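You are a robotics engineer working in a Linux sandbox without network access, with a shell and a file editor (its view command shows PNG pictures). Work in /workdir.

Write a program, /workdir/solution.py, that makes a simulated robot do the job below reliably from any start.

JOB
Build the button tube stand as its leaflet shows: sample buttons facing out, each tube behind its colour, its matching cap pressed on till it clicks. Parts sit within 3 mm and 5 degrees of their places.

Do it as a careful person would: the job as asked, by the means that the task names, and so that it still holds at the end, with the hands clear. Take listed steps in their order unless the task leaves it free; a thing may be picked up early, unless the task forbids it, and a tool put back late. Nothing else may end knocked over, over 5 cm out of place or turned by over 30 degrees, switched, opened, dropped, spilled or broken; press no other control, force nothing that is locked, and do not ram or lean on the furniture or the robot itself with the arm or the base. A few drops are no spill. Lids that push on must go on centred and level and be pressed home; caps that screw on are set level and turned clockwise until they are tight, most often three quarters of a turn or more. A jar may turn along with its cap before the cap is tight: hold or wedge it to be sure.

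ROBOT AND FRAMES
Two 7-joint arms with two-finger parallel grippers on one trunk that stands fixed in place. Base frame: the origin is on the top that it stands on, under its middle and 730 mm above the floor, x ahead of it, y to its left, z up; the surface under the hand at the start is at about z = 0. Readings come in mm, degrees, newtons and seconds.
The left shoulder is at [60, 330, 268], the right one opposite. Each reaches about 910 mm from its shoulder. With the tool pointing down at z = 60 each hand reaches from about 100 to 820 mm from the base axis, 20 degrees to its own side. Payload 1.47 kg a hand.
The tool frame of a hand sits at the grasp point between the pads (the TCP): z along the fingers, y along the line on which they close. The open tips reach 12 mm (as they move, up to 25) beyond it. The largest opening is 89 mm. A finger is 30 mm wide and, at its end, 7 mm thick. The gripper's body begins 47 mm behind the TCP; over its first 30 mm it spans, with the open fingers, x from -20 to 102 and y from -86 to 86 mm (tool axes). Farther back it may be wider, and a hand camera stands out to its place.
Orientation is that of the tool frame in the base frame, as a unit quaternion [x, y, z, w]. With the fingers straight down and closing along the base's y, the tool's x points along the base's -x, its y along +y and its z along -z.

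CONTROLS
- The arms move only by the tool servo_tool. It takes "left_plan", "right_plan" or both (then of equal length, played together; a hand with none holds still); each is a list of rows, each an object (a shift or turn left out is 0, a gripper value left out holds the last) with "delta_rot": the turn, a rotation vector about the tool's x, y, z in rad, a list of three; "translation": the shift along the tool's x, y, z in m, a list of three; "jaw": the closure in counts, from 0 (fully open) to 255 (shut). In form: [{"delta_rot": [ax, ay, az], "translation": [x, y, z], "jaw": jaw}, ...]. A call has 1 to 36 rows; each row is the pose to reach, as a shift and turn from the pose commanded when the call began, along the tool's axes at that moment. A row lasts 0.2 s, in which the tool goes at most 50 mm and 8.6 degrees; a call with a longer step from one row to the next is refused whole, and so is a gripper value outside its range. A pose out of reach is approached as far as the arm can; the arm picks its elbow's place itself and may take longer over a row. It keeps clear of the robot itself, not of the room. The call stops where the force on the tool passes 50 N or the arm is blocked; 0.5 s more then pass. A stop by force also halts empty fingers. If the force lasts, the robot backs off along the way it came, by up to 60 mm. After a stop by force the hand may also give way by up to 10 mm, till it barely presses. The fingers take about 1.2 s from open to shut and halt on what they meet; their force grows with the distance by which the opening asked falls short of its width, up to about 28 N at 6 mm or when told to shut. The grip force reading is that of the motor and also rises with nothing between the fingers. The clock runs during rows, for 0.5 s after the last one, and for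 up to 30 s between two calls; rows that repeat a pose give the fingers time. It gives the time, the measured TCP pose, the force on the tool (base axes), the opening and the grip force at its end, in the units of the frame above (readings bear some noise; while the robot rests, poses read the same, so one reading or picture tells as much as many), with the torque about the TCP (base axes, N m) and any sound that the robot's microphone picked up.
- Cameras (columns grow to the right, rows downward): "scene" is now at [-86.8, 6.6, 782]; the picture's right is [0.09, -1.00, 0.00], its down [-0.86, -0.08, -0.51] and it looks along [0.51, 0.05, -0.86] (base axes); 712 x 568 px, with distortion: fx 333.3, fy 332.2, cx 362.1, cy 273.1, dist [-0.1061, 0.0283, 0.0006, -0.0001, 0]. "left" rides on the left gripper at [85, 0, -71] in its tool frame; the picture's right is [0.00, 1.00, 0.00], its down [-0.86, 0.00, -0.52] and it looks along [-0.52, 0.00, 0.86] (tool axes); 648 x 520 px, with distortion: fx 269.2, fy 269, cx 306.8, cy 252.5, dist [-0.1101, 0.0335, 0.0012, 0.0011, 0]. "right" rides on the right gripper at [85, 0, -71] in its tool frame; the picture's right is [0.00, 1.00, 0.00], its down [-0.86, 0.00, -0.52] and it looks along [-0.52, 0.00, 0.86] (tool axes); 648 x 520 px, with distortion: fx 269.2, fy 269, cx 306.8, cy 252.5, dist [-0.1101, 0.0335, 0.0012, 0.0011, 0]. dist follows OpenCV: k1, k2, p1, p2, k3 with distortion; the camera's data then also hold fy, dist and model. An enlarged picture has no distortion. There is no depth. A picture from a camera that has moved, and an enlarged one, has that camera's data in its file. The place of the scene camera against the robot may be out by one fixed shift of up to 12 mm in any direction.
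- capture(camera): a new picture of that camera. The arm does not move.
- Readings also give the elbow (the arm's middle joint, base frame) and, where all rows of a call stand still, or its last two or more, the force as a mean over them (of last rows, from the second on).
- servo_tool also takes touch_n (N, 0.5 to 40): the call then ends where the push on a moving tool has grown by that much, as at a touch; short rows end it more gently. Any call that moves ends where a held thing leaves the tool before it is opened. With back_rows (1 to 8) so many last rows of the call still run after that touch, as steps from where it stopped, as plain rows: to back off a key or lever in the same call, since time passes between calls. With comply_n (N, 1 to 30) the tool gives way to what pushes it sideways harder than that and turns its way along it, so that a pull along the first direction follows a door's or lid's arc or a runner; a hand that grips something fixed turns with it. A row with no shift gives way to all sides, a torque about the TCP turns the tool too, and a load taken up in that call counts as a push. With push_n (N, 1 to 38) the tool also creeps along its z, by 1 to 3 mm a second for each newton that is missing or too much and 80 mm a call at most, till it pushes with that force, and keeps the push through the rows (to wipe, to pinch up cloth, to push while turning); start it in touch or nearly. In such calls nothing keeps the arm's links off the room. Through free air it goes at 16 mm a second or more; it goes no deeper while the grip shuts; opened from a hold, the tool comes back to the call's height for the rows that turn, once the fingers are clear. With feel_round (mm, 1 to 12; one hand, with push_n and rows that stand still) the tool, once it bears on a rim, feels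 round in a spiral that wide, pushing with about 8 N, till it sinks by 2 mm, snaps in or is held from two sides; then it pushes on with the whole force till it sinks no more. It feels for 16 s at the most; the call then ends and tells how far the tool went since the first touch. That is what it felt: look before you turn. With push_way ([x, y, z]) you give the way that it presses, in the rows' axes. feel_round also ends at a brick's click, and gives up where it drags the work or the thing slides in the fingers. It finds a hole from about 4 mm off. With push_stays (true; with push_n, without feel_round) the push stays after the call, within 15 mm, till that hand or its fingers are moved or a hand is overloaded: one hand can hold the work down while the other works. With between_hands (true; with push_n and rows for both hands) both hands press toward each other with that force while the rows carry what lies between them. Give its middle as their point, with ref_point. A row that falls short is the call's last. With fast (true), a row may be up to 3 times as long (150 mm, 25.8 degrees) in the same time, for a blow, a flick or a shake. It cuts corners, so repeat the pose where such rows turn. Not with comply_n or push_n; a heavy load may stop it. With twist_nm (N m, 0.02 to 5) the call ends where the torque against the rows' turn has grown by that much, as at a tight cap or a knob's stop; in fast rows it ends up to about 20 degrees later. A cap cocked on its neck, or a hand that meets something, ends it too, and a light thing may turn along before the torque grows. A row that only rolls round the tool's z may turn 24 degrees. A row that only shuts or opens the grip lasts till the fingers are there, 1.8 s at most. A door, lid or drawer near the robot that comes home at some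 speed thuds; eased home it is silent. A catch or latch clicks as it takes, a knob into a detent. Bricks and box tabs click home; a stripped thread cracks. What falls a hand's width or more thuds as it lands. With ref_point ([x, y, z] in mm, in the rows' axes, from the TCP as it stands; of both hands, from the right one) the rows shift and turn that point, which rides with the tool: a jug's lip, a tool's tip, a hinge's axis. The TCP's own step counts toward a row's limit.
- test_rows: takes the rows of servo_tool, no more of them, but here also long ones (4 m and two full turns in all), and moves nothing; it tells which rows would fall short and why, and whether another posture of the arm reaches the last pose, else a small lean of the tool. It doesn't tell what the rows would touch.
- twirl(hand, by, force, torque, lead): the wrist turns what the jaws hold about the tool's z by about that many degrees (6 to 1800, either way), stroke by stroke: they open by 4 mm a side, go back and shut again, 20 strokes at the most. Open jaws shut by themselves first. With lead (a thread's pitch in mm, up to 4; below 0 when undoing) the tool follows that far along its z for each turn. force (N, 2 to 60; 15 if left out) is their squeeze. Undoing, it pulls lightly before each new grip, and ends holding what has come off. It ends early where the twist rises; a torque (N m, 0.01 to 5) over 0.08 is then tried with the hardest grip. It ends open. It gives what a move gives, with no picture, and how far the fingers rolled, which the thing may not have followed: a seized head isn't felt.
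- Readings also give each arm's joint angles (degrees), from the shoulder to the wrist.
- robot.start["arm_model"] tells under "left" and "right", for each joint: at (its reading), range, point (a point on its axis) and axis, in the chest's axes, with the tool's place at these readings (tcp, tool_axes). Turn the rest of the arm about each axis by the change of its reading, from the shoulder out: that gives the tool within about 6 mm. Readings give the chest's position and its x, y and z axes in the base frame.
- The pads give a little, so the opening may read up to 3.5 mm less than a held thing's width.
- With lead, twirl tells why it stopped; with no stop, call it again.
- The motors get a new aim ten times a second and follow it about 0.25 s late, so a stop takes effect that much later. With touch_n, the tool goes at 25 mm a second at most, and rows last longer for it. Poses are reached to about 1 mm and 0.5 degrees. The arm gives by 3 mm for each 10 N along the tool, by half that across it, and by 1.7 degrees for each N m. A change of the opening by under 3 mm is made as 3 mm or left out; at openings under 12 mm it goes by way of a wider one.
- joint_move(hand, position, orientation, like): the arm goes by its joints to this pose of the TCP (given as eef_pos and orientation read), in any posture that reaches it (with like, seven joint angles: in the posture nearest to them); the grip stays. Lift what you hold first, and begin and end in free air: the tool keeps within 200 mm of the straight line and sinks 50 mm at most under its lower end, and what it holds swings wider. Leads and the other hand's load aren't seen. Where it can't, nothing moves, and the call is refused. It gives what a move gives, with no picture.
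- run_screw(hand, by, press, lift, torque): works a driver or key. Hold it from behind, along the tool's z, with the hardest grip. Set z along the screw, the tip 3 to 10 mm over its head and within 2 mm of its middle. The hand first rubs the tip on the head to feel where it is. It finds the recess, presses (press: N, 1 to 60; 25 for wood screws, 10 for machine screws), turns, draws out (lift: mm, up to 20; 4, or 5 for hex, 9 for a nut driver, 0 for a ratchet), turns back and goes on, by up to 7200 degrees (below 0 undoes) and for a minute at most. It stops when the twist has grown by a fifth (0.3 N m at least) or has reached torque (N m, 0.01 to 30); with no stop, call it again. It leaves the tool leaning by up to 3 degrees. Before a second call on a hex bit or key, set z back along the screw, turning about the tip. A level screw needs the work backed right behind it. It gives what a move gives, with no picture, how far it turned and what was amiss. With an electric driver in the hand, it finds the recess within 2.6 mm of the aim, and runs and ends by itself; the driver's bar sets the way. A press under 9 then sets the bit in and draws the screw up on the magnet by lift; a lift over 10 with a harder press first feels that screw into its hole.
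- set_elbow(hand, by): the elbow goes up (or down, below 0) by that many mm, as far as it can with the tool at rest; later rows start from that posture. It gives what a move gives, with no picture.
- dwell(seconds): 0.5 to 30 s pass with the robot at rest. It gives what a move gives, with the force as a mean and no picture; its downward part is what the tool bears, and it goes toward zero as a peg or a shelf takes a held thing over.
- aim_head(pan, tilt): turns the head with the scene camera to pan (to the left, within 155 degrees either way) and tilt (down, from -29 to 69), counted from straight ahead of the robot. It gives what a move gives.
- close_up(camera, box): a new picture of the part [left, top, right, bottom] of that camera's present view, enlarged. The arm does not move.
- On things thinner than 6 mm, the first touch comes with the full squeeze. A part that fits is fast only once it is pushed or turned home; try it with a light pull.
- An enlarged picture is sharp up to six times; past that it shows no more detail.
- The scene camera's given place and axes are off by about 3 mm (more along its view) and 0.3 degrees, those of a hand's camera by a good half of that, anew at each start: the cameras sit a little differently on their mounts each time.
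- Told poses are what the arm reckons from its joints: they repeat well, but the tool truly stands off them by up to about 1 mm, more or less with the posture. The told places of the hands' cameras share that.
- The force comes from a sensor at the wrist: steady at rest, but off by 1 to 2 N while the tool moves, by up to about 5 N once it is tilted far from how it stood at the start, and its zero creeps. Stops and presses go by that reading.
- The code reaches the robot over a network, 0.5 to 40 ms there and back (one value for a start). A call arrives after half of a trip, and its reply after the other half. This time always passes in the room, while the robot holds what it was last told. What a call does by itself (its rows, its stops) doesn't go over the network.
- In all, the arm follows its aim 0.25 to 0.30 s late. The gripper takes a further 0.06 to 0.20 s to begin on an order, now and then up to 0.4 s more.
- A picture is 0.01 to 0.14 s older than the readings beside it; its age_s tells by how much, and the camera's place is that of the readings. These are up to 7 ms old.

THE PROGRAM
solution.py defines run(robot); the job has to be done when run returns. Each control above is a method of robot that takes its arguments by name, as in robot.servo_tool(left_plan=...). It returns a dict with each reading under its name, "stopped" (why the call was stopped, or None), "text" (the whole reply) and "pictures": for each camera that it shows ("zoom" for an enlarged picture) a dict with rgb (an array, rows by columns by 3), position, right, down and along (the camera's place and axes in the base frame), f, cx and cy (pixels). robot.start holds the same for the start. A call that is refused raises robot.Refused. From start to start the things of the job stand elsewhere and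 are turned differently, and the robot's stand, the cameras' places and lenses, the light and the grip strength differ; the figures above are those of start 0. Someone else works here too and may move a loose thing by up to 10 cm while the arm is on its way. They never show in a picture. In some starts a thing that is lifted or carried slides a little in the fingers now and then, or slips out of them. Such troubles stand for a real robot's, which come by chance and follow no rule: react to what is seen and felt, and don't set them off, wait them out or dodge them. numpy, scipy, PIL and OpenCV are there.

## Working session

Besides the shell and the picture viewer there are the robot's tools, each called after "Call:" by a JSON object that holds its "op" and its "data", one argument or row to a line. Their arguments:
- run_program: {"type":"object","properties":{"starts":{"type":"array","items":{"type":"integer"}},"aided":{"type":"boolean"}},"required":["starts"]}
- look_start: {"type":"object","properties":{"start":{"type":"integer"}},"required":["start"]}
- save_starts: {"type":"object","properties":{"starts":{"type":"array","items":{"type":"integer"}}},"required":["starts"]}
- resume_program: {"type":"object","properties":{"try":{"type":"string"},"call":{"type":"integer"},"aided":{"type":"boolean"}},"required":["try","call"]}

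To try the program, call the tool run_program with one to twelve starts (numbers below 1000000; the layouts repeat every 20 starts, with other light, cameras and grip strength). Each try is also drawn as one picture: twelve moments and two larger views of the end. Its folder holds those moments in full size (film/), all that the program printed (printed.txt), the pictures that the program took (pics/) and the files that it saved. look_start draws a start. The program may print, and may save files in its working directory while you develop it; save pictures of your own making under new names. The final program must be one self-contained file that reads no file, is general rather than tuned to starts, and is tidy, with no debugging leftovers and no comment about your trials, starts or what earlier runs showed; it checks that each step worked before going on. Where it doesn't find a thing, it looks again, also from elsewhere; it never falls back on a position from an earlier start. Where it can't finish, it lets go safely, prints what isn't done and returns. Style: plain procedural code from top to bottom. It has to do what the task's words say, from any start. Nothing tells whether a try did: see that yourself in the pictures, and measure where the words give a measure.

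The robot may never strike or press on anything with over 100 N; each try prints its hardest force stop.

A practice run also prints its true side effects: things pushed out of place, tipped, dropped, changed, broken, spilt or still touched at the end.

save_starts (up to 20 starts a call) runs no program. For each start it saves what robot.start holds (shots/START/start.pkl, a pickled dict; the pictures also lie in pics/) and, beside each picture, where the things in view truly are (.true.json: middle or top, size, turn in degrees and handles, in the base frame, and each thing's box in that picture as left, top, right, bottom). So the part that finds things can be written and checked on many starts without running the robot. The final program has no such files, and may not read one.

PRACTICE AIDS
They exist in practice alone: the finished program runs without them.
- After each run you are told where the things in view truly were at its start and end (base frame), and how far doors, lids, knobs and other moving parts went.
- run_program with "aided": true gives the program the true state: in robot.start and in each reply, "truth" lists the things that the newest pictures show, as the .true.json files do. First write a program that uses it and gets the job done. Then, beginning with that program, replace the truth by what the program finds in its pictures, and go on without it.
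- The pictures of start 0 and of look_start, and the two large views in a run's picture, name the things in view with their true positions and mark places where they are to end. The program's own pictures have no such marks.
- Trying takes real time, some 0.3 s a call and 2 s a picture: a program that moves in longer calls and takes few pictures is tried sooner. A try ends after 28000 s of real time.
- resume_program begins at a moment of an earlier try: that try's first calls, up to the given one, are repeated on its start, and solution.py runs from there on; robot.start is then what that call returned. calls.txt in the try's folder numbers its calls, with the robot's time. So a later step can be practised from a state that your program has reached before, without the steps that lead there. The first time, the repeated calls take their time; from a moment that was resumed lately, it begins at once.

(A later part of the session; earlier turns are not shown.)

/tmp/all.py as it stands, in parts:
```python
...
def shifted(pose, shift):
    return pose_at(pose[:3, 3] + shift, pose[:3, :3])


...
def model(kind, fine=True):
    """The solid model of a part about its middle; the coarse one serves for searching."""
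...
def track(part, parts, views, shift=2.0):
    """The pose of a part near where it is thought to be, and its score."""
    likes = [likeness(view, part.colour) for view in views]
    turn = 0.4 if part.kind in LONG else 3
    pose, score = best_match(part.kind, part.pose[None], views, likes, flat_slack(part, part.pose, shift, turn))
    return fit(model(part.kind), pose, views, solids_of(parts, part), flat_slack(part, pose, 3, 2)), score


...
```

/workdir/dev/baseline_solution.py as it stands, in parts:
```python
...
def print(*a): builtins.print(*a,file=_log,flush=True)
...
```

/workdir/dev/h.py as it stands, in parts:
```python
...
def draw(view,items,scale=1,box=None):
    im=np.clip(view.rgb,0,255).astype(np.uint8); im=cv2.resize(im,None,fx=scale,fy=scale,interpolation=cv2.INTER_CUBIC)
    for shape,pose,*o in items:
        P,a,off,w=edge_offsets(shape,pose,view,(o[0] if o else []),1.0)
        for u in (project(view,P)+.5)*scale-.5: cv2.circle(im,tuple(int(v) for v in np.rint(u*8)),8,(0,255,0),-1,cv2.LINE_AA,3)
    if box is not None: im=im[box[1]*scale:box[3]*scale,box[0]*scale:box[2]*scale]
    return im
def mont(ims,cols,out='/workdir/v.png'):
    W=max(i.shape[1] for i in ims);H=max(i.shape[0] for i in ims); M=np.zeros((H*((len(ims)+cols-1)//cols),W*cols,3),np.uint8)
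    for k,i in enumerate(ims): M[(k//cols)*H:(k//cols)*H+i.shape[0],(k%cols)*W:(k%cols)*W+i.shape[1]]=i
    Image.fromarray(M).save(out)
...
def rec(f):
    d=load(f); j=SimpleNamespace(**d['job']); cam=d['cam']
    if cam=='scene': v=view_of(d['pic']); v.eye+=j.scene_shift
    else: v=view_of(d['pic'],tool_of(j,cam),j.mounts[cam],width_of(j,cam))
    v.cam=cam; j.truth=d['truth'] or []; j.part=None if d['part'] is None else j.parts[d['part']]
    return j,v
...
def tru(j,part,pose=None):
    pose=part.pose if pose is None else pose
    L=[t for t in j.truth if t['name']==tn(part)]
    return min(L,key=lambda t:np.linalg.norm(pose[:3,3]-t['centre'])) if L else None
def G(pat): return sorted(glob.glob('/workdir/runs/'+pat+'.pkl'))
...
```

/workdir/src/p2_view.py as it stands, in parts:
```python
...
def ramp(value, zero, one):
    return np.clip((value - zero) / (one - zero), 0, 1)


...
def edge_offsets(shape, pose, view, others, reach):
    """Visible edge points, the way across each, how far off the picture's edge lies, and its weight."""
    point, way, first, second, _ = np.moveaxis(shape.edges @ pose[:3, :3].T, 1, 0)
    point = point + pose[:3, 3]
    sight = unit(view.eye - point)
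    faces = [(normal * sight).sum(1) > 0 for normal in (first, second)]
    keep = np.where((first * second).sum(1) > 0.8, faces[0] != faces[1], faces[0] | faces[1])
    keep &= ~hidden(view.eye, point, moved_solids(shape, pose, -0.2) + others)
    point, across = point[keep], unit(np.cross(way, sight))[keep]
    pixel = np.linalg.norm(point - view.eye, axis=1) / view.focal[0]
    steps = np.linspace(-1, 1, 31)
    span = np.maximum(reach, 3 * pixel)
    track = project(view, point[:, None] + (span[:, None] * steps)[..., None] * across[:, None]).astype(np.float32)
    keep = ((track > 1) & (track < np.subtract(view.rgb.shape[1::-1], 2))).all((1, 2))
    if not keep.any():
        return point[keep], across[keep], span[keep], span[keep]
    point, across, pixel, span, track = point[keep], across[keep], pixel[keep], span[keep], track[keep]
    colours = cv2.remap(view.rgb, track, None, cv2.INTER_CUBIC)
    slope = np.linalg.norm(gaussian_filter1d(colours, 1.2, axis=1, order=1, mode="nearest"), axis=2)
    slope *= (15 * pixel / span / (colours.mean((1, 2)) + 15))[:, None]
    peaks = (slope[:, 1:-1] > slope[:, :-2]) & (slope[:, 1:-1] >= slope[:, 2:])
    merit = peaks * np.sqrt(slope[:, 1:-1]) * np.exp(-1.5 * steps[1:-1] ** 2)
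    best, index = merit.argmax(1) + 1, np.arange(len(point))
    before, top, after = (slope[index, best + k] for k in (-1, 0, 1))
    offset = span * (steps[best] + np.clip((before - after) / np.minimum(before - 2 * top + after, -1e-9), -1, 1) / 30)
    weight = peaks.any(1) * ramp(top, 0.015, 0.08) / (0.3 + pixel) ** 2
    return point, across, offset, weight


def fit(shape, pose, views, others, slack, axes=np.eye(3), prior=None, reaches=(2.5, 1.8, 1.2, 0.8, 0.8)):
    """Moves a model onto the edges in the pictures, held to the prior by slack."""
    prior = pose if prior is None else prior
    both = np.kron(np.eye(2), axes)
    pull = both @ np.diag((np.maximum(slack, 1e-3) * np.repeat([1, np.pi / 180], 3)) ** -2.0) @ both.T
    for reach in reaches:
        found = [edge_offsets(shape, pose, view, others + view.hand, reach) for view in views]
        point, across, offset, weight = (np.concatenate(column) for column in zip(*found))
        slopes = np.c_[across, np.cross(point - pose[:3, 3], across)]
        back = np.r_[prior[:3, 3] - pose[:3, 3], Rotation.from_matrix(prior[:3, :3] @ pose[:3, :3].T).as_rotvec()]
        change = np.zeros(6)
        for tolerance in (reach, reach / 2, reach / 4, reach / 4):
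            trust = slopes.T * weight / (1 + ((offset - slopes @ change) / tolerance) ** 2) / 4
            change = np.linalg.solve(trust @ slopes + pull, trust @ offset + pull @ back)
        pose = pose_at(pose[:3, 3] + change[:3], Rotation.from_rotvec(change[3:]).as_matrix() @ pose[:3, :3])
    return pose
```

View /workdir/v.png

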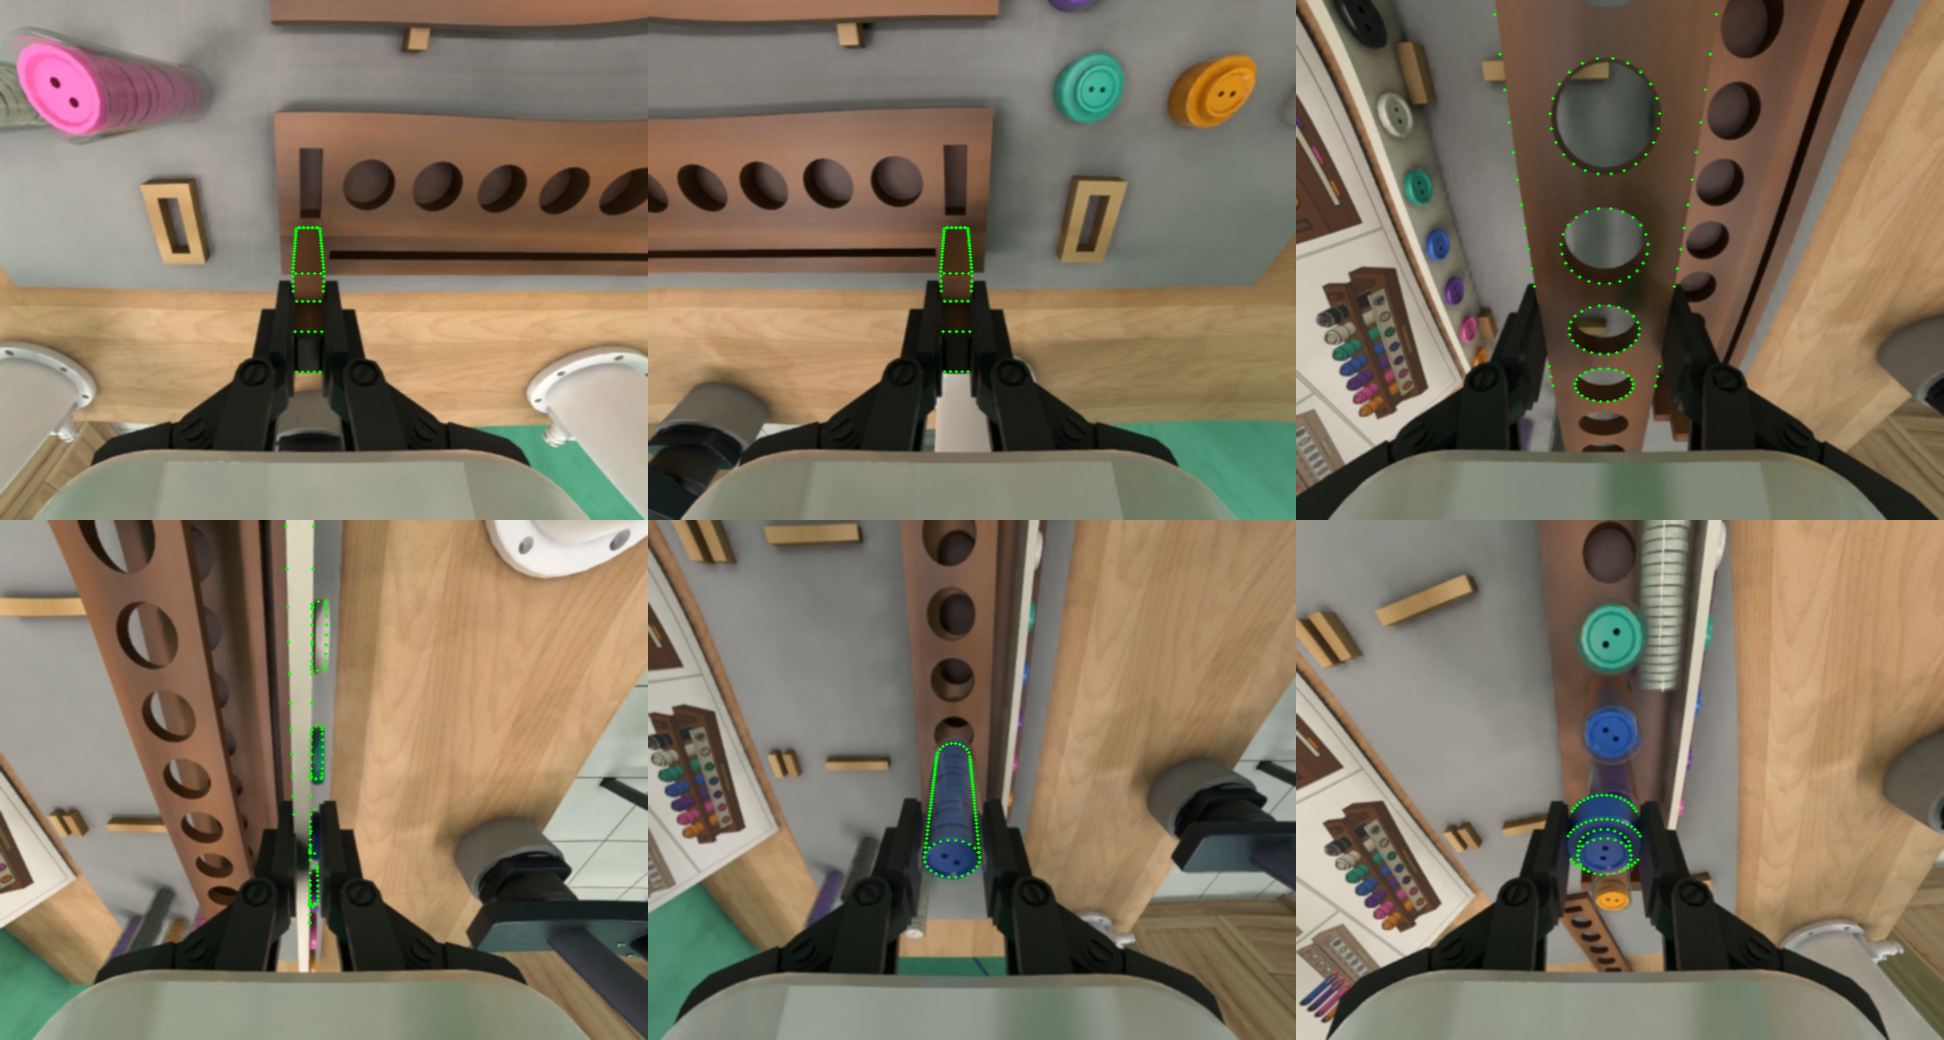

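```bash
cd /workdir; python - <<'E'
s=open('src/p2_view.py').read()
s=s.replace('''    """Visible edge points, the way across each, how far off the picture's edge lies, and its weight."""''','''    """Visible edge points, the way across each, how far off the picture's edge lies, its clearness and blur."""''')
s=s.replace("return point[keep], across[keep], span[keep], span[keep]","return point[keep], across[keep], span[keep], span[keep], span[keep]")
s=s.replace('''    weight = peaks.any(1) * ramp(top, 0.015, 0.08) / (0.3 + pixel) ** 2
    return point, across, offset, weight
''','''    return point, across, offset, peaks.any(1) * ramp(top, 0.015, 0.08), 0.3 + pixel


def edges_in(shape, pose, views, others, reach):
    found = [edge_offsets(shape, pose, view, others + view.hand, reach) for view in views]
    return [np.concatenate(column) for column in zip(*found)]


def support(shape, pose, views, others, normal=(0, 0, 0)):
    """The share of a model's edges that the pictures bear out; with a normal, of those that place it in that plane."""
    _, across, offset, clear, blur = edges_in(shape, pose, views, others, 1.5)
    weight = 1.1 - (across @ normal) ** 2
    return (weight * clear * np.exp(-(offset / blur / 0.7) ** 2)).sum() / (weight.sum() + 3)
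''')
s=s.replace('''        found = [edge_offsets(shape, pose, view, others + view.hand, reach) for view in views]
        point, across, offset, weight = (np.concatenate(column) for column in zip(*found))
''','''        point, across, offset, clear, blur = edges_in(shape, pose, views, others, reach)
''').replace("trust = slopes.T * weight / (1","trust = slopes.T * clear / blur ** 2 / (1")
open('src/p2_view.py','w').write(s)
s=open('dev/h.py').read()
s=s.replace("P,a,off,w=edge_offsets","P,a,off,w,_=edge_offsets"); open('dev/h.py','w').write(s)
E
cd dev; cat > t11.py <<'E'
from h import *
F=[f for f in G('014_start1*/*set_in*')]
seen=set()
for f in F:
    j,v=rec(f); p=j.hold.part
    if (f[:28],p.name) in seen and p.kind!='end': continue
    seen.add((f[:28],p.name))
    ax=v.tool[:3,:3]; e=v.tool@j.hold.pose; out=[]
    for dz in (-8,-4,0,2,4,6,8,12):
        q=fit(model(p.kind),shifted(e,ax[:,2]*dz),[v],[],[1.5,.1,.3,.05,.2,.05],ax)
        out.append(f"{support(model(p.kind),q,[v],[],ax[:,1]):.2f}({((q-e)[:3,3]@ax)[0]:+.1f})")
    t=tru(j,p,e); print(f[-32:-4].ljust(28),*out,None if t is None else ((t['centre']-e[:3,3])@ax).round(1))
E
python t11.py; cat > t10.py <<'E'
from h import *
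F=G('014_start16/*end*pick*')+G('014_start17/*end*pick*')[:1]+G('014_start16/*strip_pick*')[:1]+G('014_start16/*black_tube_pick*')[:1]+G('014_start16/*blue_cap_pick*')[:1]
ims=[]
for f in F:
    j,v=rec(f); p=j.part; q,s=track(p,j.parts,[v]); ims.append(draw(v,[(model(p.kind),q,v.hand)],3,(210,140,410,330)))
mont(ims,3)
E
python t10.py
```

```text
6/007_end_piece_set_in_right 0.25(-0.2) 0.33(+0.5) 0.80(-0.3) 0.62(-1.3) 0.32(-0.2) 0.23(-0.3) 0.19(-0.2) 0.36(-0.0) [ 0.2 -0.5  0. ]
6/010_end_piece_set_in_right 0.20(-0.3) 0.45(+1.2) 0.82(-0.5) 0.41(-1.4) 0.29(-0.3) 0.23(+0.1) 0.28(-0.0) 0.18(+0.5) [ 0.2 -0.  -0.3]
013_holed_plate_set_in_right 0.22(-1.0) 0.20(+0.8) 0.84(-0.0) 0.37(-0.9) 0.28(-1.1) 0.28(+0.7) 0.28(+0.9) 0.20(-0.7) [ 0.1 -0.  -0.6]
16_sample_strip_set_in_right 0.47(+0.3) 0.53(+0.2) 0.44(-0.2) 0.41(-0.6) 0.48(+0.2) 0.40(+0.1) 0.36(-0.1) 0.41(+0.1) [-0.6  2.4 -0.6]
16/019_blue_tube_set_in_left 0.26(+0.7) 0.34(+1.6) 0.63(+0.4) 0.61(+0.4) 0.46(-0.2) 0.47(+0.7) 0.45(+0.3) 0.45(+0.2) [ 1.2  0.3 -0.2]
/022_purple_tube_set_in_left 0.36(+0.3) 0.38(+0.6) 0.49(-0.5) 0.65(+0.9) 0.50(-0.2) 0.47(-0.5) 0.46(+0.4) 0.44(+0.3) [1.6 0.6 0.4]
16/026_pink_tube_set_in_left 0.36(-0.3) 0.32(+0.7) 0.58(-0.7) 0.65(+0.7) 0.58(+0.1) 0.41(-0.4) 0.44(+0.7) 0.56(+0.1) [ 1.1 -0.1  0.3]
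/029_orange_tube_set_in_left 0.33(+0.4) 0.46(+0.4) 0.47(+0.1) 0.58(+0.4) 0.56(-0.0) 0.40(-0.2) 0.50(+0.9) 0.47(+0.4) [ 1.8 -0.   0.6]
/032_black_tube_set_in_right 0.34(+0.1) 0.42(+0.1) 0.70(+0.3) 0.58(-0.5) 0.53(-0.6) 0.36(-1.0) 0.39(+0.1) 0.43(-0.1) [-2.  -0.9  0.6]
/040_black_tube_set_in_right 0.37(-0.4) 0.46(+0.3) 0.59(-0.0) 0.50(-0.5) 0.50(-0.1) 0.40(-0.2) 0.30(+0.1) 0.51(-0.4) [-1.6 -0.3  1.2]
/053_black_tube_set_in_right 0.39(+0.1) 0.48(+0.4) 0.72(+0.3) 0.58(-0.3) 0.48(-0.8) 0.40(-0.1) 0.42(-0.1) 0.43(-0.1) [-1.1 -0.6  0. ]
/060_black_tube_set_in_right 0.30(+0.2) 0.49(+0.6) 0.69(-0.2) 0.59(-0.5) 0.33(-1.0) 0.43(+0.4) 0.35(-0.0) 0.37(+0.2) [-1.2 -1.   0.2]
6/064_white_tube_set_in_left 0.33(+0.7) 0.46(+0.7) 0.64(-0.5) 0.51(+0.9) 0.39(-0.3) 0.42(+0.1) 0.51(+0.5) 0.38(+0.4) [ 2.4  0.6 -0.3]
16/067_teal_tube_set_in_left 0.36(+0.1) 0.34(+0.5) 0.45(+0.2) 0.46(-0.1) 0.48(-0.4) 0.48(+0.2) 0.56(+0.1) 0.52(-0.3) [2.1 0.2 0. ]
16/074_teal_tube_set_in_left 0.39(-0.1) 0.43(-0.0) 0.49(+0.8) 0.48(+0.1) 0.51(+0.4) 0.48(-0.6) 0.45(+0.6) 0.51(+0.1) [ 4.2 -0.4 -0.4]
16/078_blue_cap_set_in_right 0.28(-0.5) 0.42(+0.1) 0.56(+0.6) 0.74(-0.4) 0.70(-1.4) 0.44(-1.2) 0.38(-0.3) 0.22(+0.2) [-0.3 -0.5 -0.3]
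/081_purple_cap_set_in_right 0.30(+0.3) 0.49(+1.7) 0.68(+0.3) 0.69(-1.1) 0.47(-0.2) 0.37(-0.9) 0.27(-0.1) 0.27(+0.5) [-1.8 -0.5 -0.1]
16/085_pink_cap_set_in_right 0.21(+0.7) 0.37(+2.0) 0.50(+0.1) 0.73(-0.8) 0.66(-2.0) 0.32(+0.2) 0.34(-0.4) 0.30(+0.9) [-0.6 -0.   0.1]
/089_orange_cap_set_in_right 0.28(+0.9) 0.36(-0.2) 0.54(+0.3) 0.64(-0.4) 0.66(-1.7) 0.33(-1.9) 0.26(-0.2) 0.21(+1.2) [-0.5  0.1 -0.3]
/090_orange_cap_set_in_right 0.31(+0.9) 0.43(+2.2) 0.50(+0.0) 0.67(-0.7) 0.65(-2.0) 0.28(-1.2) 0.27(-0.3) 0.22(+1.0) [-0.7 -0.6 -1. ]
6/100_black_cap_set_in_right 0.60(-0.8) 0.57(-0.2) 0.45(-0.9) 0.40(+0.4) 0.30(+0.4) 0.47(+0.1) 0.47(-0.8) 0.41(+0.6) None
6/108_white_cap_set_in_right 0.32(-0.0) 0.45(+0.0) 0.66(+1.0) 0.67(-0.4) 0.68(-1.4) 0.38(-1.2) 0.33(-0.1) 0.19(-0.3) None
16/111_teal_cap_set_in_right 0.34(+0.2) 0.41(-0.6) 0.69(-0.0) 0.65(-1.1) 0.38(-1.3) 0.38(-0.6) 0.43(-0.4) 0.32(+1.0) [-1.2 -0.2 -0.4]
```

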